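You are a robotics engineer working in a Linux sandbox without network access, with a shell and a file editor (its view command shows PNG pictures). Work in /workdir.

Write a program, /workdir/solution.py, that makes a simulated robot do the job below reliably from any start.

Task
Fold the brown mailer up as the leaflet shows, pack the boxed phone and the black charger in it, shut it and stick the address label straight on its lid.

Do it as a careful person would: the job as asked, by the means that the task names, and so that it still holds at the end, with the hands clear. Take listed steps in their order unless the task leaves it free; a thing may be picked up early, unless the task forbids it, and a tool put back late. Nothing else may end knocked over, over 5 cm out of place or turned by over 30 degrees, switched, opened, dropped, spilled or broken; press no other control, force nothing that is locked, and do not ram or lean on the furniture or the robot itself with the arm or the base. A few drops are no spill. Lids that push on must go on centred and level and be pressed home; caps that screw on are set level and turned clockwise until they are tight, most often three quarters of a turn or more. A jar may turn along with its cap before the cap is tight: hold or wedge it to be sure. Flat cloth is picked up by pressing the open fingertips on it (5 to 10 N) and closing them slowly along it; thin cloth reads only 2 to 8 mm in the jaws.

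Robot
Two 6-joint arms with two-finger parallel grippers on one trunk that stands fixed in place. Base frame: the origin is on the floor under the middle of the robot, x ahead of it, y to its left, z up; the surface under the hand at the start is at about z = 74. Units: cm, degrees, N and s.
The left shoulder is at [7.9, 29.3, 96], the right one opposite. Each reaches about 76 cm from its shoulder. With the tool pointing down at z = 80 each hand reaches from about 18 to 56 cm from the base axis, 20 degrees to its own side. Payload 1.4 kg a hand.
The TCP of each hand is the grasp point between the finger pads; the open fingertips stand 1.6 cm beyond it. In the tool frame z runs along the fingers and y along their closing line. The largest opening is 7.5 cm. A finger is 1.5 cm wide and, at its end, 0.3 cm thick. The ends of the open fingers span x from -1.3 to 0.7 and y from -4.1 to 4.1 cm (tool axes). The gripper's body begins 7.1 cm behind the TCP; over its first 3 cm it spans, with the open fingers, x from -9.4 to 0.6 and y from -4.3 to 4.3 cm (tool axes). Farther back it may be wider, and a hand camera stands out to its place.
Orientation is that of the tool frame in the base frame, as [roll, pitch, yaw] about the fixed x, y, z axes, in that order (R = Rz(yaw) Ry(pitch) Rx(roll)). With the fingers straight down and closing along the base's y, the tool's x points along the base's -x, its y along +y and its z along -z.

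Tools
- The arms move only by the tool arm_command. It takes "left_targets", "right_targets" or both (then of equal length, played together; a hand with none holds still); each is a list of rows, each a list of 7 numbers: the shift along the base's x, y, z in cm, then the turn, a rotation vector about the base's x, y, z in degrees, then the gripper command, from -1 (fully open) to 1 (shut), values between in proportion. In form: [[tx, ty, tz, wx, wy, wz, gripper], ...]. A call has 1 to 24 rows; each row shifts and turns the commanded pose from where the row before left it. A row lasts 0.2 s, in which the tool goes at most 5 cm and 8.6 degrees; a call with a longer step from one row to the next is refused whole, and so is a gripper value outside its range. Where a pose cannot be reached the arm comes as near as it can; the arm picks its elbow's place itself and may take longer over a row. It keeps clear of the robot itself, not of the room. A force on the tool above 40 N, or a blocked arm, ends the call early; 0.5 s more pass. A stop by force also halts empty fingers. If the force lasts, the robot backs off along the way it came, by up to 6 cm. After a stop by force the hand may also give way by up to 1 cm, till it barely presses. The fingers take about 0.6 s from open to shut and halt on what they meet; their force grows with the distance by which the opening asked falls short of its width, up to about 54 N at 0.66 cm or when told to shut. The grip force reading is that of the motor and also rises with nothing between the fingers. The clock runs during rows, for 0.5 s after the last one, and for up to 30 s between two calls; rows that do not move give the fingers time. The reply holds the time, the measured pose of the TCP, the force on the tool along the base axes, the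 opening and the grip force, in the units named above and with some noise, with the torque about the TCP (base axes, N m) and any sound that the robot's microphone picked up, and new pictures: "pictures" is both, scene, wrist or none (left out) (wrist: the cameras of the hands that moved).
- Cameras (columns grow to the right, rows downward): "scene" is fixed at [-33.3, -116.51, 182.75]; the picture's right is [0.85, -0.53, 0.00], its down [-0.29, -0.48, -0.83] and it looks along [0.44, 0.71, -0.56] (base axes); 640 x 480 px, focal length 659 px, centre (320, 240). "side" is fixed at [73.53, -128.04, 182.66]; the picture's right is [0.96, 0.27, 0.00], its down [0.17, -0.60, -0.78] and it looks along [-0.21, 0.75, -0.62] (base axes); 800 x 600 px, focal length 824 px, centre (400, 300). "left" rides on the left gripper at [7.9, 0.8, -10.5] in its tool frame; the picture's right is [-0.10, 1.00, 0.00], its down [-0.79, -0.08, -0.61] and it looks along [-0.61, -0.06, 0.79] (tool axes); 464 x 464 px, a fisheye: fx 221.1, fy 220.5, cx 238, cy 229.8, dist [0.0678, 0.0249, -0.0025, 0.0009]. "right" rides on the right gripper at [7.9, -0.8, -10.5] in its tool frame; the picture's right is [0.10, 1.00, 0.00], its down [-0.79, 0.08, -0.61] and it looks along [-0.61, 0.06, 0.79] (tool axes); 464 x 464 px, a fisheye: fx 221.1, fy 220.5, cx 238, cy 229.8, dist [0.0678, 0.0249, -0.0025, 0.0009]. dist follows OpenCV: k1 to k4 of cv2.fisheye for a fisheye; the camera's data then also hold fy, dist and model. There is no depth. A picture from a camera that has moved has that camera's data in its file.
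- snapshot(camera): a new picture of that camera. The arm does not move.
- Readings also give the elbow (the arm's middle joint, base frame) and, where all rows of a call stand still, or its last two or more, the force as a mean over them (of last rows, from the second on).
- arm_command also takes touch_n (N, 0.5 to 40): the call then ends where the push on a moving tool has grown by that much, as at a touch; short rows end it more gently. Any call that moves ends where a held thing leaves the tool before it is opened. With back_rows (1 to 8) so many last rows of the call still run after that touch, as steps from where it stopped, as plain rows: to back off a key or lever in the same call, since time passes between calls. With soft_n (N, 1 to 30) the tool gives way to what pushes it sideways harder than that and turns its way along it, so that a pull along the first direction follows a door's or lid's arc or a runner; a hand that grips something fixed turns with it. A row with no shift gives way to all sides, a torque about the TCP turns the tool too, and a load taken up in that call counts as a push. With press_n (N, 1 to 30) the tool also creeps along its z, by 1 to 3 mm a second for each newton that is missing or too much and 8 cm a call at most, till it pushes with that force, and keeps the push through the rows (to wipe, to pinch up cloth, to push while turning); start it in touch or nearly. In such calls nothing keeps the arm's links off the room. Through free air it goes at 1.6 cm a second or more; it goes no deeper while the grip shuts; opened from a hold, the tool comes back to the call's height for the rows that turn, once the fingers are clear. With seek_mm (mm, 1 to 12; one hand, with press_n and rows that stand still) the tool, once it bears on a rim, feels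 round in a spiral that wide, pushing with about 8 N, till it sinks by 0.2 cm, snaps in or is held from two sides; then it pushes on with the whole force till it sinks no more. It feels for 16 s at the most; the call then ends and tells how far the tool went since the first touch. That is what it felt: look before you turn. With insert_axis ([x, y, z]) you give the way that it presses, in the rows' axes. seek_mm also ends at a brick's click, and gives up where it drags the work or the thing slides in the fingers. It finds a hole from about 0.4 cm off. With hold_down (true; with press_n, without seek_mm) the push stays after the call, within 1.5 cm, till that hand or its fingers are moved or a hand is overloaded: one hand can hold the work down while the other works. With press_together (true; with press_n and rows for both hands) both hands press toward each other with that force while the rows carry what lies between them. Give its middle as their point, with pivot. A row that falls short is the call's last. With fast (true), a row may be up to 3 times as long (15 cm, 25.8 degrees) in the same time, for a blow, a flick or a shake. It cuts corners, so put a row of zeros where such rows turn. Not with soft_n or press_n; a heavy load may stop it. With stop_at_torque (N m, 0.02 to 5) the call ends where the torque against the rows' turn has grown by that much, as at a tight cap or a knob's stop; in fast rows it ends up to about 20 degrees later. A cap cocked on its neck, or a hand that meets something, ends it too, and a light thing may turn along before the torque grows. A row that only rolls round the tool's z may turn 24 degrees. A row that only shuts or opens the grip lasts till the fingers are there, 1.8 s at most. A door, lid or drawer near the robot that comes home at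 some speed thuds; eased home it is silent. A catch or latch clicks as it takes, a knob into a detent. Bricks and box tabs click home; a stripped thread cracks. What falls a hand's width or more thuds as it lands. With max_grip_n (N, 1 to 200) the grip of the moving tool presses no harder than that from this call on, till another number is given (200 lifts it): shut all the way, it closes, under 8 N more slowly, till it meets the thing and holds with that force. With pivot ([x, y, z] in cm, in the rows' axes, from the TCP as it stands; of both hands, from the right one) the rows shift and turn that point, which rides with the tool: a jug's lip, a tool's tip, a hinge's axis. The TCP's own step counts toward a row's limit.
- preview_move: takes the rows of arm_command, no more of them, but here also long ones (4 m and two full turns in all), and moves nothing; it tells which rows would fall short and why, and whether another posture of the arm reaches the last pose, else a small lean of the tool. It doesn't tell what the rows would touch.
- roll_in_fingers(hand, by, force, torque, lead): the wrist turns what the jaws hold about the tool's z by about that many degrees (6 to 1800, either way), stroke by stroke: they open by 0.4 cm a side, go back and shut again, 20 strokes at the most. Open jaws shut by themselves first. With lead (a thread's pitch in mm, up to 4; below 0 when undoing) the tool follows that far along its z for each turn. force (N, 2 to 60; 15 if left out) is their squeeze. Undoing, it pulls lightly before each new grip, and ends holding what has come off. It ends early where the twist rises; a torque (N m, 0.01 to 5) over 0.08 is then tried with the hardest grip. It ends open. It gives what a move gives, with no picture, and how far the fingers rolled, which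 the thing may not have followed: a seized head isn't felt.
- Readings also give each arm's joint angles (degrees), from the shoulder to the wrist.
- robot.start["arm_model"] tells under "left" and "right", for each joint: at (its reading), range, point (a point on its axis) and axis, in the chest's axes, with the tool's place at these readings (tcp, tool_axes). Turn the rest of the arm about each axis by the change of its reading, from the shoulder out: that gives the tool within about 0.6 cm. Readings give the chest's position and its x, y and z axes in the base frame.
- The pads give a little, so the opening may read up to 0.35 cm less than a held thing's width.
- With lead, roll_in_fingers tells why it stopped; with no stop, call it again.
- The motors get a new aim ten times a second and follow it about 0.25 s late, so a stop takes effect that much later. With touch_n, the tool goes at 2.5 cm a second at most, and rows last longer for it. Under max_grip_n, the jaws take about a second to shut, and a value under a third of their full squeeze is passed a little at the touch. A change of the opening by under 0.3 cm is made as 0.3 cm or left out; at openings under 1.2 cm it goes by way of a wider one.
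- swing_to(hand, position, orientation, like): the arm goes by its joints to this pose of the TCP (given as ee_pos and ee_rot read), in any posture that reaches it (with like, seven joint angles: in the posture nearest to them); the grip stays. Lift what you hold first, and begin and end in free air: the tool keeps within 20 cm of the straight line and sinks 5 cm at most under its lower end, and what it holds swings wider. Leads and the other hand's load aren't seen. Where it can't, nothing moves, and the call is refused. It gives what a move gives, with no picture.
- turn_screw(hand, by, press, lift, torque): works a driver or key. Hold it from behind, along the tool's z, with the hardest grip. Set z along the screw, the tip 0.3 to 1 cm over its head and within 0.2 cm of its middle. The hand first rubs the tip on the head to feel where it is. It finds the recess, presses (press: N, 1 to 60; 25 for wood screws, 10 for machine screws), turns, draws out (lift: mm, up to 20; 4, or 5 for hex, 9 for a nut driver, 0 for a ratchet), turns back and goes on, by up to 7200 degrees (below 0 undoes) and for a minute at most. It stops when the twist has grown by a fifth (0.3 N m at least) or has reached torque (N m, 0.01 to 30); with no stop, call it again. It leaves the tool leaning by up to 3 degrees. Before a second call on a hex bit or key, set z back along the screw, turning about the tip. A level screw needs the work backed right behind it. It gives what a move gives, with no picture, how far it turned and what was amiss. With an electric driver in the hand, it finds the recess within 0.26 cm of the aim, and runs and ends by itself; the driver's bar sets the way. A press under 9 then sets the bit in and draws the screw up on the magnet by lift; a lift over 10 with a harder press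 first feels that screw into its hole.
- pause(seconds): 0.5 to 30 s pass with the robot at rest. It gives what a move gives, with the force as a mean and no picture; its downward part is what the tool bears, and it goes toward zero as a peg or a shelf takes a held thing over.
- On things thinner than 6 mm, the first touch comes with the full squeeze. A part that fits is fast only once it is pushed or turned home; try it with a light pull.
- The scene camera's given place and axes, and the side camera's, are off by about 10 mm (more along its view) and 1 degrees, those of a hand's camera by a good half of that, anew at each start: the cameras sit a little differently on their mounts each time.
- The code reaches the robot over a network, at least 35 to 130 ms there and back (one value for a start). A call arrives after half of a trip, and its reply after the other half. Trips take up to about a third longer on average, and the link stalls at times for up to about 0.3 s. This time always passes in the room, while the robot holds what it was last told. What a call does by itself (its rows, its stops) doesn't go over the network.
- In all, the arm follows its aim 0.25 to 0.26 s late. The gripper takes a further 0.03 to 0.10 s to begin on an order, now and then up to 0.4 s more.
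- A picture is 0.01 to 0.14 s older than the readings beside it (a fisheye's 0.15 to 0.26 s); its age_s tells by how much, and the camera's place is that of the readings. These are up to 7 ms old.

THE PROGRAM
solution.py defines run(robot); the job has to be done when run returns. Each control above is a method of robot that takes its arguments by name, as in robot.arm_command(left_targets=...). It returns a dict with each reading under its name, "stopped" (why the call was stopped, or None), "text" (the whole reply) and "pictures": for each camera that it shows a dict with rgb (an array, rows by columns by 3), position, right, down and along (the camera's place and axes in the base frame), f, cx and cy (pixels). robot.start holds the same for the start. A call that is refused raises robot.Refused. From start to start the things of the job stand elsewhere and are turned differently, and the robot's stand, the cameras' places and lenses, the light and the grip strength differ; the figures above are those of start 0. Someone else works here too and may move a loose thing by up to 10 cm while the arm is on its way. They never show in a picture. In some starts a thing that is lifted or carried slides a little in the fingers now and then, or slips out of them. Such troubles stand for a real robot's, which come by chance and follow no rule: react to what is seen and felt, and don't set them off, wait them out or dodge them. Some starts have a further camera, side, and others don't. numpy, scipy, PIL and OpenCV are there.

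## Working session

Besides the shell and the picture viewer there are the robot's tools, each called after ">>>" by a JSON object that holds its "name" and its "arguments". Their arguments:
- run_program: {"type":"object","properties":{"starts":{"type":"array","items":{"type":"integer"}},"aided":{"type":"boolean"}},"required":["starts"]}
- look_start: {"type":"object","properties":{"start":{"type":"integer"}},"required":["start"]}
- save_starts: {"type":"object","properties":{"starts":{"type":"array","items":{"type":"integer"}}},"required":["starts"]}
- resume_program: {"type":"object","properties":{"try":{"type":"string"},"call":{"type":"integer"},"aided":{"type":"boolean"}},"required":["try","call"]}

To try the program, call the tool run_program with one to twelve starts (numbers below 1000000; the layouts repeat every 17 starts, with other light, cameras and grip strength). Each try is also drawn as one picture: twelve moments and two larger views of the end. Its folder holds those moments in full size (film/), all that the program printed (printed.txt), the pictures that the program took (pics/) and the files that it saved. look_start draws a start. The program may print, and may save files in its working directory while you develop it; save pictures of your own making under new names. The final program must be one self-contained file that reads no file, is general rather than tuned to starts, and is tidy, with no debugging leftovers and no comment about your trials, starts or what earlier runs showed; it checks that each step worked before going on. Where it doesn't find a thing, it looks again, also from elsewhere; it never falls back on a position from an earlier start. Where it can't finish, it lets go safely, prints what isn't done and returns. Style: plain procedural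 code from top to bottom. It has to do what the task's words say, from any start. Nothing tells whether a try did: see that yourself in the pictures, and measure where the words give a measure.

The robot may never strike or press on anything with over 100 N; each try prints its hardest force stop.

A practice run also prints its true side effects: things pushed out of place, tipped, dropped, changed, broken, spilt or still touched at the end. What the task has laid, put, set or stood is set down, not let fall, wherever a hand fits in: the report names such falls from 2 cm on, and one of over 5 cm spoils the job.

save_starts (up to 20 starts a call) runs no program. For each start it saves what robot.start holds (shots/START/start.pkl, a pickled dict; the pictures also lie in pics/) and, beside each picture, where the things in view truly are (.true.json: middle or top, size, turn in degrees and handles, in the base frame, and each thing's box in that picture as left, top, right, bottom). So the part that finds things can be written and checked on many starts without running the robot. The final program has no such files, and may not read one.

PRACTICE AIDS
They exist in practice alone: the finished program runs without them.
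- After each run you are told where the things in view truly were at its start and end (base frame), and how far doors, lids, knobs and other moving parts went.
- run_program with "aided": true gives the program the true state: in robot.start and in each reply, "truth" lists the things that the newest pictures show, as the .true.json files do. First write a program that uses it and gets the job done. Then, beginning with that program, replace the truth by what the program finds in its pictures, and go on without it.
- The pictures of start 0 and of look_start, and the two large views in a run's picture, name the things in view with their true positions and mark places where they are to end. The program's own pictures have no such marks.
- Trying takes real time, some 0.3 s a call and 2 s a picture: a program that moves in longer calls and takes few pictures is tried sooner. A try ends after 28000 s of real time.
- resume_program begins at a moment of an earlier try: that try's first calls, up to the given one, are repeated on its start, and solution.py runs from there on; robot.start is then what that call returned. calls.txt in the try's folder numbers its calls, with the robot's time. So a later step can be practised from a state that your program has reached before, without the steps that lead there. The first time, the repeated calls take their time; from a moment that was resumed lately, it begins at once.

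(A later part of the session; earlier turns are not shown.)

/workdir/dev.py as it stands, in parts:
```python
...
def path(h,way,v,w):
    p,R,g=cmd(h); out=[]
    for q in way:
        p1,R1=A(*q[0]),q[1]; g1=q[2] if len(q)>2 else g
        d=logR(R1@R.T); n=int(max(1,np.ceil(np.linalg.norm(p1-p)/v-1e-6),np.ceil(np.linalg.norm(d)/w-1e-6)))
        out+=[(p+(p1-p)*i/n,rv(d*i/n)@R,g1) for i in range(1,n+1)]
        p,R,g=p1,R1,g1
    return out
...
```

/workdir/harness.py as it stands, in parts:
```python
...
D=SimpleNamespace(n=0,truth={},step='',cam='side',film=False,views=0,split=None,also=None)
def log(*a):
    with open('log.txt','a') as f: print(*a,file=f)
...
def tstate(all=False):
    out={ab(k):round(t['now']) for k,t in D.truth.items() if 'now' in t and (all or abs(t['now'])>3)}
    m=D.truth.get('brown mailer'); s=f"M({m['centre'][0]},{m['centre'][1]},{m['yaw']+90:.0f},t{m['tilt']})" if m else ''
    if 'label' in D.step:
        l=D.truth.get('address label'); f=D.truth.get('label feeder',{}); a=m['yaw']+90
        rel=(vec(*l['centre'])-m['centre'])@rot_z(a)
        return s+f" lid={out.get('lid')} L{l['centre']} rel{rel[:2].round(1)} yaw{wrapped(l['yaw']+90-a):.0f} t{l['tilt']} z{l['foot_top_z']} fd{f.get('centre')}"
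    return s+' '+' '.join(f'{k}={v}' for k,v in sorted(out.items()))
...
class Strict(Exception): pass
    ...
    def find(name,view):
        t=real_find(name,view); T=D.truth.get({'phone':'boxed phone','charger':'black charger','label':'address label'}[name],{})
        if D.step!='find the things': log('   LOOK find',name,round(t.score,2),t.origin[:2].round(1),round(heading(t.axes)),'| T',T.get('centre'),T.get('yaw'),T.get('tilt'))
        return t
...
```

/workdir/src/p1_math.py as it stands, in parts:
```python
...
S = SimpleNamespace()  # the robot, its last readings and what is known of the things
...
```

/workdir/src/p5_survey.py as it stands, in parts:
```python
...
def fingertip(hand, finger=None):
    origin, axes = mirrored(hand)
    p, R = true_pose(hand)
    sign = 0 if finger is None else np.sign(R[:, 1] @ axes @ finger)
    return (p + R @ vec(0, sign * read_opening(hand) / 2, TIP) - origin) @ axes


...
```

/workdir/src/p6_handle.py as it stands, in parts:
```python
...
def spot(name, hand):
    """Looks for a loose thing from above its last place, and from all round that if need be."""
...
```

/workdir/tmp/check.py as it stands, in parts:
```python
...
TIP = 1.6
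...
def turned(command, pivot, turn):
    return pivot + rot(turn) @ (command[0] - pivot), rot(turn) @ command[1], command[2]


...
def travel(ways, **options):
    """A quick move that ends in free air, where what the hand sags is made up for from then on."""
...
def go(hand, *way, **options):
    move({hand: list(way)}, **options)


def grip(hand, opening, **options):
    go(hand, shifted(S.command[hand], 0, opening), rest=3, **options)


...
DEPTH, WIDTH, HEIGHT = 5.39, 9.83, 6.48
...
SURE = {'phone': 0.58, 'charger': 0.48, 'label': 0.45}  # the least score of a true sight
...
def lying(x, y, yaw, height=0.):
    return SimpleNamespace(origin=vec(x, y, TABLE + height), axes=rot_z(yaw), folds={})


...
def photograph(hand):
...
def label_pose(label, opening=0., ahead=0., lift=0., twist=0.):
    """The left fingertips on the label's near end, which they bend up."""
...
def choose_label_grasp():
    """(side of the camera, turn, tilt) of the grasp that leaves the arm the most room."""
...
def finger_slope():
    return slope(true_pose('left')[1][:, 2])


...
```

```bash
cd /workdir; for d in runs/137_start{136,182,161}; do echo "-- $d"; sed -n '/== 21/,/== 22/p' $d/log.txt | sed 's/  */ /g; s/attempt:6.>//' | cut -c1-190 ; done; cat dry.py | head -40
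```

```text
-- runs/137_start136
== 21 lay the label on the lid @441
#442 lay_label:154 L[-2.6 -3.3 13.8] w0.00 g47 F[-1 0 1] R[ 2. -0.1 17.1] w0.00 g41 F[2 0 1] M(43.7,2.4,-38,t0) lid=None L[42.9, 1.7, 85.8] rel[-0.2 -1. ] yaw-2 t42 z[82.7, 89.0] fd[38.6, 44
 LOOK label 0.89 [ 0.09 -0.92 5.31] [ 2.1 43.6 0.2] | T M(43.7,2.4,-38,t0) lid=None L[42.9, 1.7, 85.8] rel[-0.2 -1. ] yaw-2 t42 z[82.7, 89.0] fd[38.6, 44.4, 77.7]
#445 lay_label:154 L[-2.7 -3.3 12.7] w0.00 g46 F[0 0 1] R[ 2. -0.1 17.1] w0.00 g42 F[2 1 0] M(43.7,2.4,-38,t0) lid=None L[42.8, 1.8, 84.7] rel[-0.3 -1. ] yaw-2 t41 z[81.6, 87.8] fd[38.6, 44.
 LOOK label 0.88 [-0.08 -0.98 4.23] [ 1.2 42.5 -0.4] | T M(43.7,2.4,-38,t0) lid=None L[42.8, 1.8, 84.7] rel[-0.3 -1. ] yaw-2 t41 z[81.6, 87.8] fd[38.6, 44.4, 77.7]
#448 lay_label:154 L[-2.6 -3.4 11.8] w0.00 g47 F[0 0 1] R[ 2. -0.1 17.1] w0.00 g42 F[2 1 1] M(43.7,2.4,-38,t0) lid=None L[42.8, 1.6, 83.8] rel[-0.2 -1.2] yaw-1 t41 z[80.7, 86.8] fd[38.6, 44.
 LOOK label 0.87 [ 0.06 -1.15 3.45] [ 0. 42.7 -0.3] | T M(43.7,2.4,-38,t0) lid=None L[42.8, 1.6, 83.8] rel[-0.2 -1.2] yaw-1 t41 z[80.7, 86.8] fd[38.6, 44.4, 77.7]
#451 lay_label:154 L[-2.6 -3.3 10.8] w0.00 g46 F[0 0 2] R[ 2. -0.1 17.1] w0.00 g41 F[1 0 1] M(43.7,2.4,-38,t0) lid=None L[43.1, 1.5, 83.2] rel[ 0.1 -1.1] yaw-2 t36 z[80.7, 85.6] fd[38.6, 44.
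 LOOK label 0.86 [ 0.35 -1.21 2.81] [-1. 34.7 -0.5] | T M(43.7,2.4,-38,t0) lid=None L[43.1, 1.5, 83.2] rel[ 0.1 -1.1] yaw-2 t36 z[80.7, 85.6] fd[38.6, 44.4, 77.7]
#454 lay_label:154 L[-2.9 -3.1 9.8] w0.00 g47 F[0 0 1] R[ 2. -0.1 17.1] w0.00 g41 F[0 1 0] M(43.7,2.4,-38,t0) lid=None L[43.2, 1.7, 82.7] rel[ 0. -0.9] yaw-2 t36 z[80.7, 84.7] fd[38.6, 44.4,
 LOOK label 0.8 [ 0.06 -0.9 1.78] [-0.7 26.2 -0.5] | T M(43.7,2.4,-38,t0) lid=None L[43.2, 1.7, 82.7] rel[ 0. -0.9] yaw-2 t36 z[80.8, 84.7] fd[38.6, 44.4, 77.7]
#457 lay_label:154 L[-2.6 -3.1 9.2] w0.00 g47 F[0 1 2] R[ 2. -0.1 17.1] w0.00 g42 F[1 1 1] M(43.7,2.4,-38,t0) lid=None L[43.6, 1.7, 82.5] rel[ 0.4 -0.6] yaw-2 t32 z[80.6, 84.3] fd[38.6, 44.4
 LOOK label 0.79 [ 0.41 -0.63 1.41] [ 0.8 24.6 -0. ] | T M(43.7,2.4,-38,t0) lid=None L[43.6, 1.7, 82.5] rel[ 0.4 -0.6] yaw-3 t32 z[80.6, 84.3] fd[38.6, 44.4, 77.7]
#460 lay_label:154 L[-2.6 -3.3 9.1] w0.00 g47 F[0 1 2] R[ 2. -0.1 17. ] w0.00 g41 F[1 0 0] M(43.7,2.4,-38,t0) lid=None L[43.6, 1.7, 82.3] rel[ 0.4 -0.6] yaw-1 t26 z[80.8, 83.8] fd[38.6, 44.4
 LOOK label 0.81 [ 0.46 -0.68 1.37] [ 1.1 23. 0.3] | T M(43.7,2.4,-38,t0) lid=None L[43.6, 1.7, 82.3] rel[ 0.4 -0.6] yaw-1 t26 z[80.8, 83.8] fd[38.6, 44.4, 77.7]
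#463 lay_label:154 L[-2.8 -3.3 8.8] w0.00 g47 F[1 0 2] R[ 2. -0.1 17. ] w0.00 g41 F[2 1 1] M(43.7,2.4,-38,t0) lid=None L[43.5, 1.7, 82.0] rel[ 0.3 -0.7] yaw-1 t24 z[80.6, 83.4] fd[38.6, 44.4
 LOOK label 0.83 [ 0.21 -0.74 1.02] [-1.1 14. 0.7] | T M(43.7,2.4,-38,t0) lid=None L[43.5, 1.7, 82.0] rel[ 0.3 -0.7] yaw-1 t24 z[80.6, 83.4] fd[38.6, 44.4, 77.7]
#466 lay_label:154 L[-2.9 -3.4 8.8] w0.00 g47 F[0 1 2] R[ 2. -0.1 17. ] w0.00 g42 F[ 0 -1 0] M(43.7,2.4,-38,t0) lid=None L[43.3, 1.8, 82.0] rel[ 0.1 -0.7] yaw-1 t24 z[80.6, 83.4] fd[38.6, 44
 LOOK label 0.84 [ 0.1 -0.8 1.07] [-0.8 14.4 0.7] | T M(43.7,2.4,-38,t0) lid=None L[43.3, 1.8, 82.0] rel[ 0.1 -0.7] yaw-1 t24 z[80.6, 83.4] fd[38.6, 44.4, 77.7]
#469 lay_label:159 L[-2.7 -3.5 8.6] w0.00 g47 F[-1 2 5] R[ 2. -0.1 17. ] w0.00 g42 F[1 0 0] M(43.7,2.4,-38,t0) lid=None L[43.5, 1.6, 82.0] rel[ 0.3 -0.8] yaw-1 t22 z[80.6, 83.3] fd[38.6, 44.
#471 lay_label:160 L[-2.9 -3.5 8.1] w0.00 g47 F[3 0 2] R[ 1.9 -1.1 6.9] w0.00 g42 F[-3 -3 9] M(43.7,2.4,-38,t0) lid=None L[43.3, 1.7, 81.5] rel[ 0.1 -0.8] yaw1 t7 z[80.6, 82.5] fd[38.6, 44.4
#473 lay_label:160 L[-2.9 -3.5 7.9] w0.00 g47 F[1 1 0] R[ 1.9 -1.1 6.9] w0.00 g42 F[-1 0 12] M(43.7,2.4,-38,t0) lid=None L[43.3, 1.7, 81.5] rel[ 0.1 -0.8] yaw1 t6 z[80.6, 82.4] fd[38.6, 44.4
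#475 lay_label:161 L[-3.1 -3.5 7.6] w1.49 g0 F[1 1 1] R[ 1.9 -1.1 6.9] w0.00 g41 F[-1 -1 11] M(43.7,2.4,-38,t0) lid=None L[43.2, 1.8, 81.1] rel[-0. -0.8] yaw1 t7 z[80.6, 81.5] fd[38.6, 44.4,
#477 lay_label:162 L[-6.6 -3.6 6.6] w1.52 g0 F[ 0 0 -1] R[ 1.9 -1.1 6.9] w0.00 g41 F[ 0 0 12] M(43.7,2.4,-38,t0) lid=None L[43.1, 1.8, 81.1] rel[-0.1 -0.8] yaw1 t5 z[80.6, 81.5] fd[38.6, 44.
#479 lay_label:163 L[-7.7 -3.7 13.1] w1.52 g0 F[ 2 -1 -3] R[ 1.9 -1.1 6.9] w0.00 g42 F[-1 -2 11] M(43.7,2.4,-38,t0) lid=None L[43.2, 1.8, 81.0] rel[-0. -0.8] yaw1 t4 z[80.6, 81.4] fd[38.6, 4
#481 lay_label:164 L[-7.7 -3.7 13.1] w1.52 g0 F[ 0 -1 -2] R[ 1.8 -0.7 8.4] w0.00 g42 F[ 1 1 -1] M(43.7,2.4,-38,t0) lid=None L[43.2, 1.8, 80.6] rel[-0. -0.8] yaw1 t3 z[80.4, 80.8] fd[38.6, 44
#483 label_on_lid:168 L[-23.6 17.6 20. ] w0.00 g41 F[-2 0 -2] R[ 0.1 0.3 14.6] w0.00 g41 F[ 0 0 -1] M(43.7,2.4,-38,t0) lid=None L[43.2, 1.8, 80.6] rel[-0. -0.8] yaw1 t3 z[80.4, 80.8] fd[38.6
 LOOK label 0.95 [-0.06 -0.85 0.16] [ 1. -1.8 1.3] | T M(43.7,2.4,-38,t0) lid=None L[43.2, 1.8, 80.6] rel[-0. -0.8] yaw1 t3 z[80.4, 80.8] fd[38.6, 44.4, 77.7]
 done cpu 3s M(43.7,2.4,-38,t0) lid=None L[43.2, 1.8, 80.6] rel[-0. -0.8] yaw1 t3 z[80.4, 80.8] fd[38.6, 44.4, 77.7]
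== 22 press the label on straight @487
-- runs/137_start182
== 21 lay the label on the lid @475
#476 lay_label:154 L[-3.2 -3. 13.7] w0.00 g48 F[-1 0 1] R[ 2. 0.2 16.6] w0.00 g34 F[2 2 1] M(44.7,2.7,-38,t0) lid=None L[44.0, 1.9, 85.3] rel[-0.1 -1.1] yaw1 t36 z[82.4, 88.1] fd[43.8, 46.5,
 LOOK label 0.92 [ 0.25 -1.07 4.84] [-0.1 39.2 1. ] | T M(44.7,2.7,-38,t0) lid=None L[44.0, 1.9, 85.3] rel[-0.1 -1.1] yaw1 t36 z[82.4, 88.1] fd[43.8, 46.5, 77.7]
#479 lay_label:154 L[-3.4 -2.9 12.7] w0.00 g48 F[ 0 -1 2] R[ 2. 0.2 16.6] w0.00 g34 F[2 2 1] M(44.7,2.7,-38,t0) lid=None L[43.9, 2.1, 84.2] rel[-0.3 -1. ] yaw0 t36 z[81.4, 87.0] fd[43.8, 46.
 LOOK label 0.92 [ 0. -0.92 3.69] [ 0.6 37.1 0.7] | T M(44.7,2.7,-38,t0) lid=None L[43.9, 2.1, 84.2] rel[-0.3 -1. ] yaw0 t36 z[81.4, 87.0] fd[43.8, 46.5, 77.7]
#482 lay_label:154 L[-3.5 -2.9 11.7] w0.00 g48 F[1 1 2] R[ 2. 0.2 16.6] w0.00 g34 F[2 2 1] M(44.7,2.7,-38,t0) lid=None L[44.0, 2.1, 83.3] rel[-0.2 -0.9] yaw0 t33 z[80.7, 85.8] fd[43.8, 46.5,
 LOOK label 0.91 [ 0.1 -1.04 2.97] [-0.9 36.4 -0.2] | T M(44.7,2.7,-38,t0) lid=None L[44.0, 2.1, 83.3] rel[-0.2 -0.9] yaw0 t33 z[80.7, 85.8] fd[43.8, 46.5, 77.7]
#485 lay_label:154 L[-3.5 -2.9 10.7] w0.00 g47 F[0 0 1] R[ 2. 0.2 16.6] w0.00 g35 F[3 2 0] M(44.7,2.7,-38,t0) lid=None L[44.2, 1.9, 82.8] rel[ 0.1 -0.9] yaw0 t23 z[80.8, 84.8] fd[43.8, 46.5,
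 LOOK label 0.88 [ 0.19 -1.06 2.15] [-1.5 24.8 -0.6] | T M(44.7,2.7,-38,t0) lid=None L[44.2, 1.9, 82.8] rel[ 0.1 -0.9] yaw0 t23 z[80.8, 84.8] fd[43.8, 46.5, 77.7]
#488 lay_label:154 L[-3.6 -2.7 9.6] w0.00 g48 F[0 1 1] R[ 1.9 0.2 16.6] w0.00 g35 F[2 2 1] M(44.7,2.7,-38,t0) lid=None L[44.5, 2.2, 82.2] rel[ 0.2 -0.5] yaw-1 t14 z[80.8, 83.7] fd[43.8, 46.5
 LOOK label 0.88 [ 0.19 -0.68 1.36] [-1.4 14.4 -1. ] | T M(44.7,2.7,-38,t0) lid=None L[44.5, 2.2, 82.2] rel[ 0.2 -0.5] yaw-1 t14 z[80.8, 83.7] fd[43.8, 46.5, 77.7]
#491 lay_label:154 L[-3.7 -3. 9. ] w0.00 g48 F[0 0 2] R[ 1.9 0.2 16.6] w0.00 g34 F[2 2 1] M(44.7,2.7,-38,t0) lid=None L[44.3, 2.2, 81.9] rel[-0. -0.6] yaw0 t8 z[80.8, 83.0] fd[43.8, 46.5, 77
 LOOK label 0.88 [-0.02 -0.76 0.69] [-1.8 5. -0.8] | T M(44.7,2.7,-38,t0) lid=None L[44.3, 2.2, 81.9] rel[-0. -0.6] yaw0 t8 z[80.8, 83.0] fd[43.8, 46.5, 77.7]
#494 lay_label:159 L[-3.7 -3. 8.3] w0.00 g48 F[0 0 2] R[ 1.9 0.2 16.6] w0.00 g34 F[2 1 0] M(44.7,2.7,-38,t0) lid=None L[44.3, 2.2, 81.4] rel[-0. -0.6] yaw-1 t3 z[80.4, 82.4] fd[43.8, 46.5, 7
#496 lay_label:160 L[-3.7 -3. 8.3] w0.00 g47 F[0 0 2] R[ 1.9 -0.9 7. ] w0.00 g34 F[-3 -3 7] M(44.7,2.7,-38,t0) lid=None L[44.3, 2.2, 81.4] rel[-0. -0.6] yaw-1 t5 z[80.4, 82.4] fd[43.8, 46.5,
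#498 lay_label:160 L[-3.7 -3. 8.3] w0.00 g48 F[1 1 1] R[ 1.9 -0.9 7. ] w0.00 g35 F[-2 -1 10] M(44.7,2.7,-38,t0) lid=None L[44.3, 2.2, 81.4] rel[-0. -0.6] yaw-1 t5 z[80.4, 82.4] fd[43.8, 46.5
#500 lay_label:161 L[-3.7 -2.9 8.4] w1.50 g0 F[0 0 2] R[ 1.8 -0.9 6.9] w0.00 g34 F[-1 -2 10] M(44.6,2.8,-39,t0) lid=None L[44.2, 2.2, 81.1] rel[ 0.1 -0.7] yaw0 t3 z[80.4, 81.8] fd[43.8, 46.5
#502 lay_label:162 L[-7.1 -2.9 7.6] w1.50 g0 F[ 0 -1 -1] R[ 1.8 -0.9 6.9] w0.00 g35 F[-2 -1 10] M(44.6,2.8,-39,t0) lid=None L[44.1, 2.2, 80.7] rel[-0. -0.8] yaw0 t3 z[80.4, 81.1] fd[43.8, 46
#504 lay_label:163 L[-8.1 -3. 14.4] w1.50 g0 F[ 1 0 -2] R[ 1.8 -0.9 6.9] w0.00 g35 F[ 0 -1 10] M(44.6,2.8,-39,t0) lid=None L[44.1, 2.3, 80.7] rel[-0.1 -0.7] yaw0 t3 z[80.4, 81.1] fd[43.8, 46
#506 lay_label:164 L[-8.1 -3. 14.4] w1.50 g0 F[ 0 0 -1] R[ 1.9 -0.7 8.8] w0.00 g34 F[-1 -2 -2] M(44.6,2.8,-39,t0) lid=None L[44.1, 2.3, 80.7] rel[-0.1 -0.7] yaw0 t3 z[80.4, 81.0] fd[43.8, 46
#508 label_on_lid:168 L[-23.8 17.2 19.8] w0.00 g40 F[-2 0 -2] R[-0.1 -0. 15.1] w0.00 g34 F[ 1 0 -1] M(44.6,2.8,-39,t0) lid=None L[44.1, 2.3, 80.7] rel[-0.1 -0.7] yaw0 t3 z[80.4, 81.0] fd[43.
 LOOK label 0.94 [-0.13 -0.77 0.4 ] [ 1.1 -1.9 -0.6] | T M(44.6,2.8,-39,t0) lid=None L[44.1, 2.3, 80.7] rel[-0.1 -0.7] yaw0 t3 z[80.4, 81.0] fd[43.8, 46.5, 77.7]
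 done cpu 2s M(44.6,2.8,-39,t0) lid=None L[44.1, 2.3, 80.7] rel[-0.1 -0.7] yaw0 t3 z[80.4, 81.0] fd[43.8, 46.5, 77.7]
== 22 press the label on straight @512
-- runs/137_start161
== 21 lay the label on the lid @427
#428 lay_label:154 L[-2.6 -2.5 10. ] w0.02 g53 F[ 0 -1 1] R[ 1.7 -0. 16.8] w0.00 g41 F[2 0 1] M(43.3,3.4,-45,t0) lid=None L[42.7, 2.5, 83.5] rel[ 0.2 -1.1] yaw1 t17 z[82.1, 84.9] fd[60.1, 32
 LOOK label 0.68 [ 0.42 -1.19 2.54] [ -3.7 -21. -0.5] | T M(43.3,3.4,-45,t0) lid=None L[42.7, 2.5, 83.5] rel[ 0.2 -1.1] yaw1 t17 z[82.1, 84.9] fd[60.1, 32.0, 77.7]
#431 lay_label:154 L[-2.9 -2.1 8.9] w0.02 g53 F[ 1 -1 0] R[ 1.7 -0. 16.8] w0.00 g40 F[2 1 2] M(43.3,3.4,-45,t0) lid=None L[42.9, 3.2, 82.5] rel[-0.1 -0.4] yaw2 t18 z[81.0, 83.9] fd[60.1, 32.
 LOOK label 0.71 [ 0.02 -0.49 1.4 ] [ -1.8 -20.4 -0.1] | T M(43.3,3.4,-45,t0) lid=None L[42.9, 3.2, 82.5] rel[-0.1 -0.4] yaw2 t18 z[81.0, 83.9] fd[60.1, 32.0, 77.7]
#434 lay_label:154 L[-2.9 -2.5 8.2] w0.02 g53 F[0 0 1] R[ 1.7 -0. 16.8] w0.00 g40 F[2 1 1] M(43.3,3.4,-45,t0) lid=None L[42.6, 2.9, 81.9] rel[-0.1 -0.8] yaw2 t18 z[80.5, 83.4] fd[60.1, 32.0,
 LOOK label 0.73 [-0.02 -0.87 0.72] [ -0.9 -20.1 0.2] | T M(43.3,3.4,-45,t0) lid=None L[42.6, 2.9, 81.9] rel[-0.1 -0.8] yaw2 t18 z[80.5, 83.4] fd[60.1, 32.0, 77.7]
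#437 lay_label:159 L[-2.7 -2.4 7.8] w0.02 g53 F[0 0 2] R[ 1.7 -0. 16.8] w0.00 g40 F[1 1 0] M(43.3,3.4,-45,t0) lid=None L[42.7, 2.8, 81.7] rel[ 0. -0.8] yaw2 t17 z[80.4, 83.0] fd[60.1, 32.0, 
#439 lay_label:160 L[-2.8 -2.5 7.8] w0.02 g53 F[-1 0 2] R[ 1.9 -1.1 7.3] w0.00 g41 F[ 0 -1 8] M(43.3,3.4,-45,t0) lid=None L[42.8, 2.8, 81.7] rel[ 0.1 -0.8] yaw3 t5 z[80.6, 82.8] fd[60.1, 32.
#441 lay_label:160 L[-2.8 -2.5 7.8] w0.05 g52 F[-1 0 2] R[ 1.8 -1.1 7.1] w0.00 g40 F[-2 -2 10] M(43.3,3.4,-45,t0) lid=None L[42.7, 2.9, 81.7] rel[-0.1 -0.8] yaw3 t2 z[80.6, 82.7] fd[60.1, 32
#443 lay_label:161 L[-2.8 -2.5 7.7] w1.54 g0 F[1 0 1] R[ 1.8 -1. 6.8] w0.00 g40 F[-1 -2 11] M(43.3,3.4,-45,t0) lid=None L[42.6, 2.9, 81.3] rel[-0.1 -0.8] yaw3 t3 z[80.6, 81.9] fd[60.1, 32.0,
#445 lay_label:162 L[-5.9 -2.5 7. ] w1.54 g0 F[ 0 -1 -2] R[ 1.8 -1. 6.8] w0.00 g40 F[-2 0 12] M(43.3,3.4,-45,t0) lid=None L[42.5, 2.9, 80.9] rel[-0.2 -0.9] yaw3 t2 z[80.6, 81.2] fd[60.1, 32.
#447 lay_label:163 L[-7.4 -2.5 13.7] w1.54 g0 F[ 0 0 -3] R[ 1.8 -1. 6.8] w0.00 g40 F[-2 -2 10] M(43.3,3.4,-45,t0) lid=None L[42.5, 2.9, 80.9] rel[-0.2 -0.9] yaw3 t2 z[80.6, 81.2] fd[60.1, 32
#449 lay_label:164 L[-7.4 -2.5 13.7] w1.54 g0 F[-1 -1 -1] R[ 1.8 -0.5 8.2] w0.00 g40 F[ 0 0 -2] M(43.3,3.4,-45,t0) lid=None L[42.5, 2.9, 80.6] rel[-0.2 -0.9] yaw3 t3 z[80.3, 80.8] fd[60.1, 3
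#451 label_on_lid:168 L[-25.8 14.2 19.9] w0.00 g37 F[-2 0 -2] R[ 0.1 0.1 14.7] w0.00 g40 F[1 0 0] M(43.3,3.4,-45,t0) lid=None L[42.5, 2.9, 80.6] rel[-0.2 -0.9] yaw3 t3 z[80.3, 80.8] fd[60.1,
 LOOK label 0.95 [-0.15 -0.91 0.09] [ 0. -1. 3.4] | T M(43.3,3.4,-45,t0) lid=None L[42.5, 2.9, 80.6] rel[-0.2 -0.9] yaw3 t3 z[80.3, 80.8] fd[60.1, 32.0, 77.7]
 done cpu 1s M(43.3,3.4,-45,t0) lid=None L[42.5, 2.9, 80.6] rel[-0.2 -0.9] yaw3 t3 z[80.3, 80.8] fd[60.1, 32.0, 77.7]
== 22 press the label on straight @455
# offline reach / hand-hand check: python dry.py FIRST LAST  x,y ...
import sys,os,pickle,traceback
sys.path[:0]=['/workdir']; os.makedirs('/tmp/dry',exist_ok=True); os.chdir('/tmp/dry')
from harness import *
import p2_arm
from scipy.spatial.transform import Rotation as Rot
X=np.array([[0,.3,1,.7],[-1,.7,-2,1.3],[-3,1,-5,2],[7.9,0,-10.5,2.5],[-7.5,2.5,-8.5,2],[-1,2.5,-8.5,2],[-3,0,-13,3.5],[-3,0,-18,3.5],[-8,0,-12,2.5],[3,0,-13,1.5],[-3,0,-23,3.5]],float)
C=np.vstack([X[:,:3],X[:,:3]*[1,-1,1]]); RR=np.r_[X[:,3],X[:,3]]
def balls(p,R,w):
    c=C.copy(); c[:3,1]+=w/2; c[len(X):len(X)+3,1]-=w/2; return p+c@R.T
W={}
def warn(kind,val):
    fr=[x for x in traceback.extract_stack() if re.search('src/p[6-9]',x.filename) and x.name[0]!='<' and x.name not in('pose','carry_out')]
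    k=(f'{fr[-1].name}:{fr[-1].lineno}',kind); W[k]=max(W.get(k,-99),round(float(val),1))
class Fake:
    Refused=Trouble
    def __init__(f):
        st=pickle.load(open('/workdir/shots/0/start.pkl','rb')); f.start=st
        f.st={h:[vec(35,17*SIDE[h],95),tool_axes(lean(0,0),FRONT),0.] for h in HANDS}; f.q={}
    def reply(f):
        r={'time':0,'stopped':None,'text':'','heard':'click, click'}
        for h in HANDS:
            p,R,w=f.st[h]; r.update({h+'_ee_pos':p,h+'_ee_rot':Rot.from_matrix(R).as_euler('xyz',degrees=True),h+'_contact_force':[0,0,0],h+'_gripper_width':max(w,getattr(f,'held',0)),h+'_joint angles':np.insert(f.q.get(h,S.arm[h].zero),2,0)})
        return r
    def pause(f,**k): return f.reply()
    def arm_command(f,**k):
        for i in range(max(len(k.get(h+'_targets',[])) for h in HANDS)):
            for h in HANDS:
                if h+'_targets' in k or h not in f.q:
                    r=k.get(h+'_targets',[[0]*6+[1]]*24)[i]; p,R,g=f.st[h]; f.st[h]=[p+r[:3],rot(r[3:6])@R,(1-r[6])*3.75]
                    f.q[h],e,a=real_inverse(h,*f.st[h][:2],np.zeros(3))
                    if a>2 or e>.3: warn(h[0]+' rowreach',a+10*e)
                    lo=(balls(*f.st[h])[:,2]-RR)[np.arange(22)%11>2].min()-74
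                    if lo<0: warn(h[0]+' low',-lo)
            d=(np.linalg.norm(balls(*f.st['left'])[:,None]-balls(*f.st['right'])[None],axis=-1)-RR[:,None]-RR).min()
            if d<.6: warn('hands',.6-d)
            for h in HANDS:
                P=forward(h,f.q[h])[2]; L=np.array([P[2]+(P[3]-P[2])*t for t in np.linspace(0,1,7)]+[P[4]]); g=OTHER[h]
                P=forward(g,f.q[g])[2]; B=np.vstack([balls(*f.st[g]),[P[2]+(P[3]-P[2])*t for t in np.linspace(0,1,7)],[P[4]]])
                e=(np.linalg.norm(L[:,None]-B[None],axis=-1)-4-np.r_[RR,[4]*8]).min()
```

```bash
cd /workdir; rm -rf tmp/slots; mkdir tmp/slots; cat > solution.py <<'E'
import sys,os; sys.path.insert(0,'/workdir')
import harness
from harness import *
def slot():
    for k in range(99):
        try: os.mkdir(f'/workdir/tmp/slots/{k}'); return k
        except FileExistsError: pass
def peel():
    k=slot(); variant=k%2; D.step='take the label'; log('VARIANT',variant)
    label = spot('label', 'left')
    choose_label_grasp()
    travel({'left': [label_pose(label, 4.5, -1, 10), label_pose(label, 4.5, -3, 3)]})
    seen = find('label', photograph('left'))
    if seen.score>SURE['label']: label=seen
    log('grasp',S.label_grasp); sh=-0.4
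    travel({'left': [label_pose(label, 4.5, -3, -0.4)]})
    go('left', label_pose(label, 4.5, sh, -0.4), speed=1, rest=1)
    D.film=True; D.skip=('zzz',)
    grip('left', 0, max_grip_n=200)
    for twist in (-4, -8, -12, -16):
        go('left', label_pose(label, 0, 0.1+sh, 0.8, twist), speed=0.7, rest=1)
    def steep(ahead,lift,twist,more):
        c=label_pose(label,0,ahead,lift,twist); tip=c[0]+c[1][:,2]*TIP
        return turned(c,tip,label.axes[:,1]*more)
    for lift in (1.5,2.2,3,4,5,6,8):
        if variant==0: pose=label_pose(label,0,0.3+sh,lift,np.interp(lift,(.8,3,8),(-16,-8,0)))
        else: pose=steep(sh+np.interp(lift,(.8,3,8),(.1,.8,2.5)),lift,np.interp(lift,(3,8),(-16,0)),np.interp(lift,(.8,4),(0,70-S.label_grasp[2])))
        go('left',pose,speed=1.5); log('   lift',lift,'slope',round(finger_slope()))
    S.label_grasp = *S.label_grasp[:2], 38
    travel({'left':[label_pose(lying(42,8,-40),lift=HEIGHT+9)]})
    log('FINAL variant',variant,'slope',round(finger_slope()),'tip',fingertip('left')[2].round(1),tstate())
def run(robot):
    harness.run(robot,until=0,extra=peel,keep=False)
E
```

```text
(no output)
```

>>> {"name": "run_program", "arguments": {"starts": [136,153,137,171,182,165,202,185,152,169,166,190], "aided": true}}

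```text
start 136: the program ran to its end; ended at 97 s after 83 calls; force stops 0; side effects: parcel label is still touched; picture: runs/141_start136/film.png
truly, at the start (base frame, cm): brown mailer middle [36.8, 4.6, 74.1], turned -67.0 degrees; boxed phone middle [41.8, -31.6, 74.8], turned -22.0 degrees; brown mailer inside top [37.1, 4.8, 74.3], turned -67.0 degrees; black charger middle [25.6, -16.5, 75.0], turned -101.0 degrees; address label middle [35.1, 44.9, 81.5], turned -98.0 degrees; brown mailer right front ear middle [33.5, -9.6, 74.1], turned to -0.0 degrees (shut 90.0, open 0.0); brown mailer left outer wall middle [31.7, 16.7, 74.1], turned to -0.0 degrees (shut 90.0, open 0.0); brown mailer left wall top middle [30.3, 20.0, 74.1], turned to 0.0 degrees (shut 90.0, open 0.0); brown mailer left front ear middle [24.3, 12.3, 74.1], turned to -0.0 degrees (shut 90.0, open 0.0); brown mailer left inner wall middle [29.0, 23.3, 74.1], turned to 0.0 degrees (shut 90.0, open 0.0); brown mailer right outer wall middle [41.8, -7.5, 74.1], turned to -0.0 degrees (shut 90.0, open 0.0); brown mailer right wall top middle [43.2, -10.8, 74.1], turned to 0.0 degrees (shut 90.0, open 0.0); brown mailer right inner wall middle [44.6, -14.0, 74.1], turned to 0.0 degrees (shut 90.0, open 0.0); brown mailer front wall middle [28.8, 1.3, 74.1], turned to 0.0 degrees (shut 90.0, open 0.0); brown mailer left back ear middle [40.0, 18.9, 74.1], turned to 0.0 degrees (shut 90.0, open 0.0); brown mailer back wall middle [44.8, 8.0, 74.1], turned to -0.0 degrees (shut 90.0, open 0.0)
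truly, at the end (base frame, cm): brown mailer middle [36.8, 4.6, 74.1], turned -67.0 degrees; boxed phone middle [41.8, -31.6, 74.8], turned -22.0 degrees; brown mailer inside top [37.1, 4.8, 74.3], turned -67.0 degrees; black charger middle [25.6, -16.5, 75.0], turned -101.0 degrees; address label middle [41.2, 8.7, 87.3], turned -126.0 degrees; brown mailer back wall middle [44.8, 8.0, 74.1], turned to -0.0 degrees (shut 90.0, open 0.0); brown mailer left outer wall middle [31.7, 16.7, 74.1], turned to -0.0 degrees (shut 90.0, open 0.0); brown mailer left back ear middle [40.0, 18.9, 74.1], turned to 0.0 degrees (shut 90.0, open 0.0); brown mailer front wall middle [28.8, 1.3, 74.1], turned to 0.0 degrees (shut 90.0, open 0.0); brown mailer left front ear middle [24.3, 12.3, 74.1], turned to -0.0 degrees (shut 90.0, open 0.0); brown mailer left wall top middle [30.3, 20.0, 74.1], turned to 0.0 degrees (shut 90.0, open 0.0); brown mailer lid middle [52.6, 11.2, 74.1], turned to -0.0 degrees (shut 90.0, open 0.0); brown mailer left inner wall middle [29.0, 23.3, 74.1], turned to 0.0 degrees (shut 90.0, open 0.0); brown mailer right outer wall middle [41.8, -7.5, 74.1], turned to -0.0 degrees (shut 90.0, open 0.0); brown mailer right back ear middle [49.2, -3.1, 74.1], turned to 0.0 degrees (shut 90.0, open 0.0); brown mailer left lid wing middle [48.3, 21.5, 74.1], turned to 0.0 degrees (shut 90.0, open 0.0)
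truly, parts that move: brown mailer right front ear turns from 90 (shut) to 0 (open) degrees: -0 at the start, -0 to -0 on the way, -0 at the end; brown mailer left outer wall turns from 90 (shut) to 0 (open) degrees: -0 at the start, -0 to -0 on the way, -0 at the end; brown mailer left wall top turns from 90 (shut) to 0 (open) degrees: 0 at the start, 0 to 0 on the way, 0 at the end; brown mailer left front ear turns from 90 (shut) to 0 (open) degrees: -0 at the start, -0 to -0 on the way, -0 at the end; brown mailer left inner wall turns from 90 (shut) to 0 (open) degrees: 0 at the start, 0 to 0 on the way, 0 at the end; brown mailer right outer wall turns from 90 (shut) to 0 (open) degrees: -0 at the start, -0 to -0 on the way, -0 at the end; brown mailer right wall top turns from 90 (shut) to 0 (open) degrees: 0 at the start, 0 to 0 on the way, 0 at the end; brown mailer right inner wall turns from 90 (shut) to 0 (open) degrees: 0 at the start, 0 to 0 on the way, 0 at the end
end take the label M(36.8,4.6,23,t0) lid=None L[41.3, 8.7, 87.3] rel[5.7 2. ] yaw-59 t50 z[83.5, 91.2] fd[38.7, 44.4, 77.7]

start 153: the program ran to its end; ended at 100 s after 83 calls; force stops 0; side effects: parcel label is still touched; picture: runs/141_start153/film.png
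truly, at the start (base frame, cm): brown mailer middle [36.8, 4.6, 74.1], turned -67.0 degrees; boxed phone middle [41.8, -31.6, 74.8], turned -22.0 degrees; brown mailer inside top [37.1, 4.8, 74.3], turned -67.0 degrees; black charger middle [25.6, -16.5, 75.0], turned -101.0 degrees; address label middle [35.1, 44.9, 81.5], turned -98.0 degrees; brown mailer right front ear middle [33.5, -9.6, 74.1], turned to -0.0 degrees (shut 90.0, open 0.0); brown mailer left outer wall middle [31.7, 16.7, 74.1], turned to -0.0 degrees (shut 90.0, open 0.0); brown mailer left wall top middle [30.3, 20.0, 74.1], turned to 0.0 degrees (shut 90.0, open 0.0); brown mailer right outer wall middle [41.8, -7.5, 74.1], turned to -0.0 degrees (shut 90.0, open 0.0); brown mailer right wall top middle [43.2, -10.8, 74.1], turned to 0.0 degrees (shut 90.0, open 0.0); brown mailer left front ear middle [24.3, 12.3, 74.1], turned to -0.0 degrees (shut 90.0, open 0.0); brown mailer left inner wall middle [29.0, 23.3, 74.1], turned to 0.0 degrees (shut 90.0, open 0.0); brown mailer right inner wall middle [44.6, -14.0, 74.1], turned to 0.0 degrees (shut 90.0, open 0.0); brown mailer front wall middle [28.8, 1.3, 74.1], turned to 0.0 degrees (shut 90.0, open 0.0); brown mailer left back ear middle [40.0, 18.9, 74.1], turned to 0.0 degrees (shut 90.0, open 0.0); brown mailer back wall middle [44.8, 8.0, 74.1], turned to -0.0 degrees (shut 90.0, open 0.0)
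truly, at the end (base frame, cm): brown mailer middle [36.8, 4.6, 74.1], turned -67.0 degrees; boxed phone middle [41.8, -31.6, 74.8], turned -22.0 degrees; brown mailer inside top [37.1, 4.8, 74.3], turned -67.0 degrees; black charger middle [25.6, -16.5, 75.0], turned -101.0 degrees; address label middle [41.2, 8.2, 87.3], turned -127.0 degrees; brown mailer back wall middle [44.8, 8.0, 74.1], turned to -0.0 degrees (shut 90.0, open 0.0); brown mailer left outer wall middle [31.7, 16.7, 74.1], turned to -0.0 degrees (shut 90.0, open 0.0); brown mailer front wall middle [28.8, 1.3, 74.1], turned to 0.0 degrees (shut 90.0, open 0.0); brown mailer left back ear middle [40.0, 18.9, 74.1], turned to 0.0 degrees (shut 90.0, open 0.0); brown mailer left front ear middle [24.3, 12.3, 74.1], turned to -0.0 degrees (shut 90.0, open 0.0); brown mailer left wall top middle [30.3, 20.0, 74.1], turned to 0.0 degrees (shut 90.0, open 0.0); brown mailer lid middle [52.6, 11.2, 74.1], turned to -0.0 degrees (shut 90.0, open 0.0); brown mailer left inner wall middle [29.0, 23.3, 74.1], turned to 0.0 degrees (shut 90.0, open 0.0); brown mailer right outer wall middle [41.8, -7.5, 74.1], turned to -0.0 degrees (shut 90.0, open 0.0); brown mailer right back ear middle [49.2, -3.1, 74.1], turned to 0.0 degrees (shut 90.0, open 0.0); brown mailer left lid wing middle [48.3, 21.5, 74.1], turned to 0.0 degrees (shut 90.0, open 0.0)
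truly, parts that move: brown mailer right front ear turns from 90 (shut) to 0 (open) degrees: -0 at the start, -0 to -0 on the way, -0 at the end; brown mailer left outer wall turns from 90 (shut) to 0 (open) degrees: -0 at the start, -0 to -0 on the way, -0 at the end; brown mailer left wall top turns from 90 (shut) to 0 (open) degrees: 0 at the start, 0 to 0 on the way, 0 at the end; brown mailer right outer wall turns from 90 (shut) to 0 (open) degrees: -0 at the start, -0 to -0 on the way, -0 at the end; brown mailer right wall top turns from 90 (shut) to 0 (open) degrees: 0 at the start, 0 to 0 on the way, 0 at the end; brown mailer left front ear turns from 90 (shut) to 0 (open) degrees: -0 at the start, -0 to -0 on the way, -0 at the end; brown mailer left inner wall turns from 90 (shut) to 0 (open) degrees: 0 at the start, 0 to 0 on the way, 0 at the end; brown mailer right inner wall turns from 90 (shut) to 0 (open) degrees: 0 at the start, 0 to 0 on the way, 0 at the end
end take the label M(36.8,4.6,23,t0) lid=None L[41.2, 8.2, 87.3] rel[5.5 1.6] yaw-60 t50 z[83.4, 91.2] fd[38.7, 44.4, 77.7]

start 137: the program ran to its end; ended at 96 s after 83 calls; force stops 0; side effects: parcel label is still touched; picture: runs/141_start137/film.png
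truly, at the start (base frame, cm): brown mailer middle [42.8, -1.6, 74.1], turned -113.0 degrees; boxed phone middle [70.6, -26.2, 74.8], turned -13.0 degrees; brown mailer inside top [43.2, -1.8, 74.3], turned -113.0 degrees; black charger middle [51.1, -29.2, 75.0], turned -120.0 degrees; address label middle [57.8, 30.5, 81.5], turned -52.0 degrees; brown mailer right inner wall middle [34.9, -20.2, 74.1], turned to 0.0 degrees (shut 90.0, open 0.0); brown mailer right wall top middle [36.2, -17.0, 74.1], turned to 0.0 degrees (shut 90.0, open 0.0); brown mailer left front ear middle [39.7, 12.7, 74.1], turned to -0.0 degrees (shut 90.0, open 0.0); brown mailer right outer wall middle [37.7, -13.7, 74.1], turned to -0.0 degrees (shut 90.0, open 0.0); brown mailer front wall middle [34.9, 1.8, 74.1], turned to 0.0 degrees (shut 90.0, open 0.0); brown mailer right front ear middle [30.3, -9.2, 74.1], turned to -0.0 degrees (shut 90.0, open 0.0); brown mailer right back ear middle [46.0, -15.9, 74.1], turned to 0.0 degrees (shut 90.0, open 0.0); brown mailer left outer wall middle [48.0, 10.4, 74.1], turned to -0.0 degrees (shut 90.0, open 0.0); brown mailer left wall top middle [49.4, 13.7, 74.1], turned to 0.0 degrees (shut 90.0, open 0.0); brown mailer left inner wall middle [50.8, 16.9, 74.1], turned to 0.0 degrees (shut 90.0, open 0.0); brown mailer right lid wing middle [54.2, -18.6, 74.1], turned to 0.0 degrees (shut 90.0, open 0.0)
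truly, at the end (base frame, cm): brown mailer middle [42.8, -1.6, 74.1], turned -113.0 degrees; boxed phone middle [70.6, -26.2, 74.8], turned -13.0 degrees; brown mailer inside top [43.2, -1.8, 74.3], turned -113.0 degrees; black charger middle [51.1, -29.2, 75.0], turned -120.0 degrees; address label middle [44.2, 7.3, 89.1], turned -129.0 degrees; brown mailer left front ear middle [39.7, 12.7, 74.1], turned to -0.0 degrees (shut 90.0, open 0.0); brown mailer front wall middle [34.9, 1.8, 74.1], turned to 0.0 degrees (shut 90.0, open 0.0); brown mailer left outer wall middle [48.0, 10.4, 74.1], turned to -0.0 degrees (shut 90.0, open 0.0); brown mailer left wall top middle [49.4, 13.7, 74.1], turned to 0.0 degrees (shut 90.0, open 0.0); brown mailer left inner wall middle [50.8, 16.9, 74.1], turned to 0.0 degrees (shut 90.0, open 0.0); brown mailer left back ear middle [55.4, 5.9, 74.1], turned to 0.0 degrees (shut 90.0, open 0.0); brown mailer right inner wall middle [34.9, -20.2, 74.1], turned to 0.0 degrees (shut 90.0, open 0.0); brown mailer back wall middle [50.8, -5.1, 74.1], turned to -0.0 degrees (shut 90.0, open 0.0); brown mailer right front ear middle [30.3, -9.2, 74.1], turned to -0.0 degrees (shut 90.0, open 0.0); brown mailer right wall top middle [36.2, -17.0, 74.1], turned to 0.0 degrees (shut 90.0, open 0.0); brown mailer right outer wall middle [37.7, -13.7, 74.1], turned to -0.0 degrees (shut 90.0, open 0.0)
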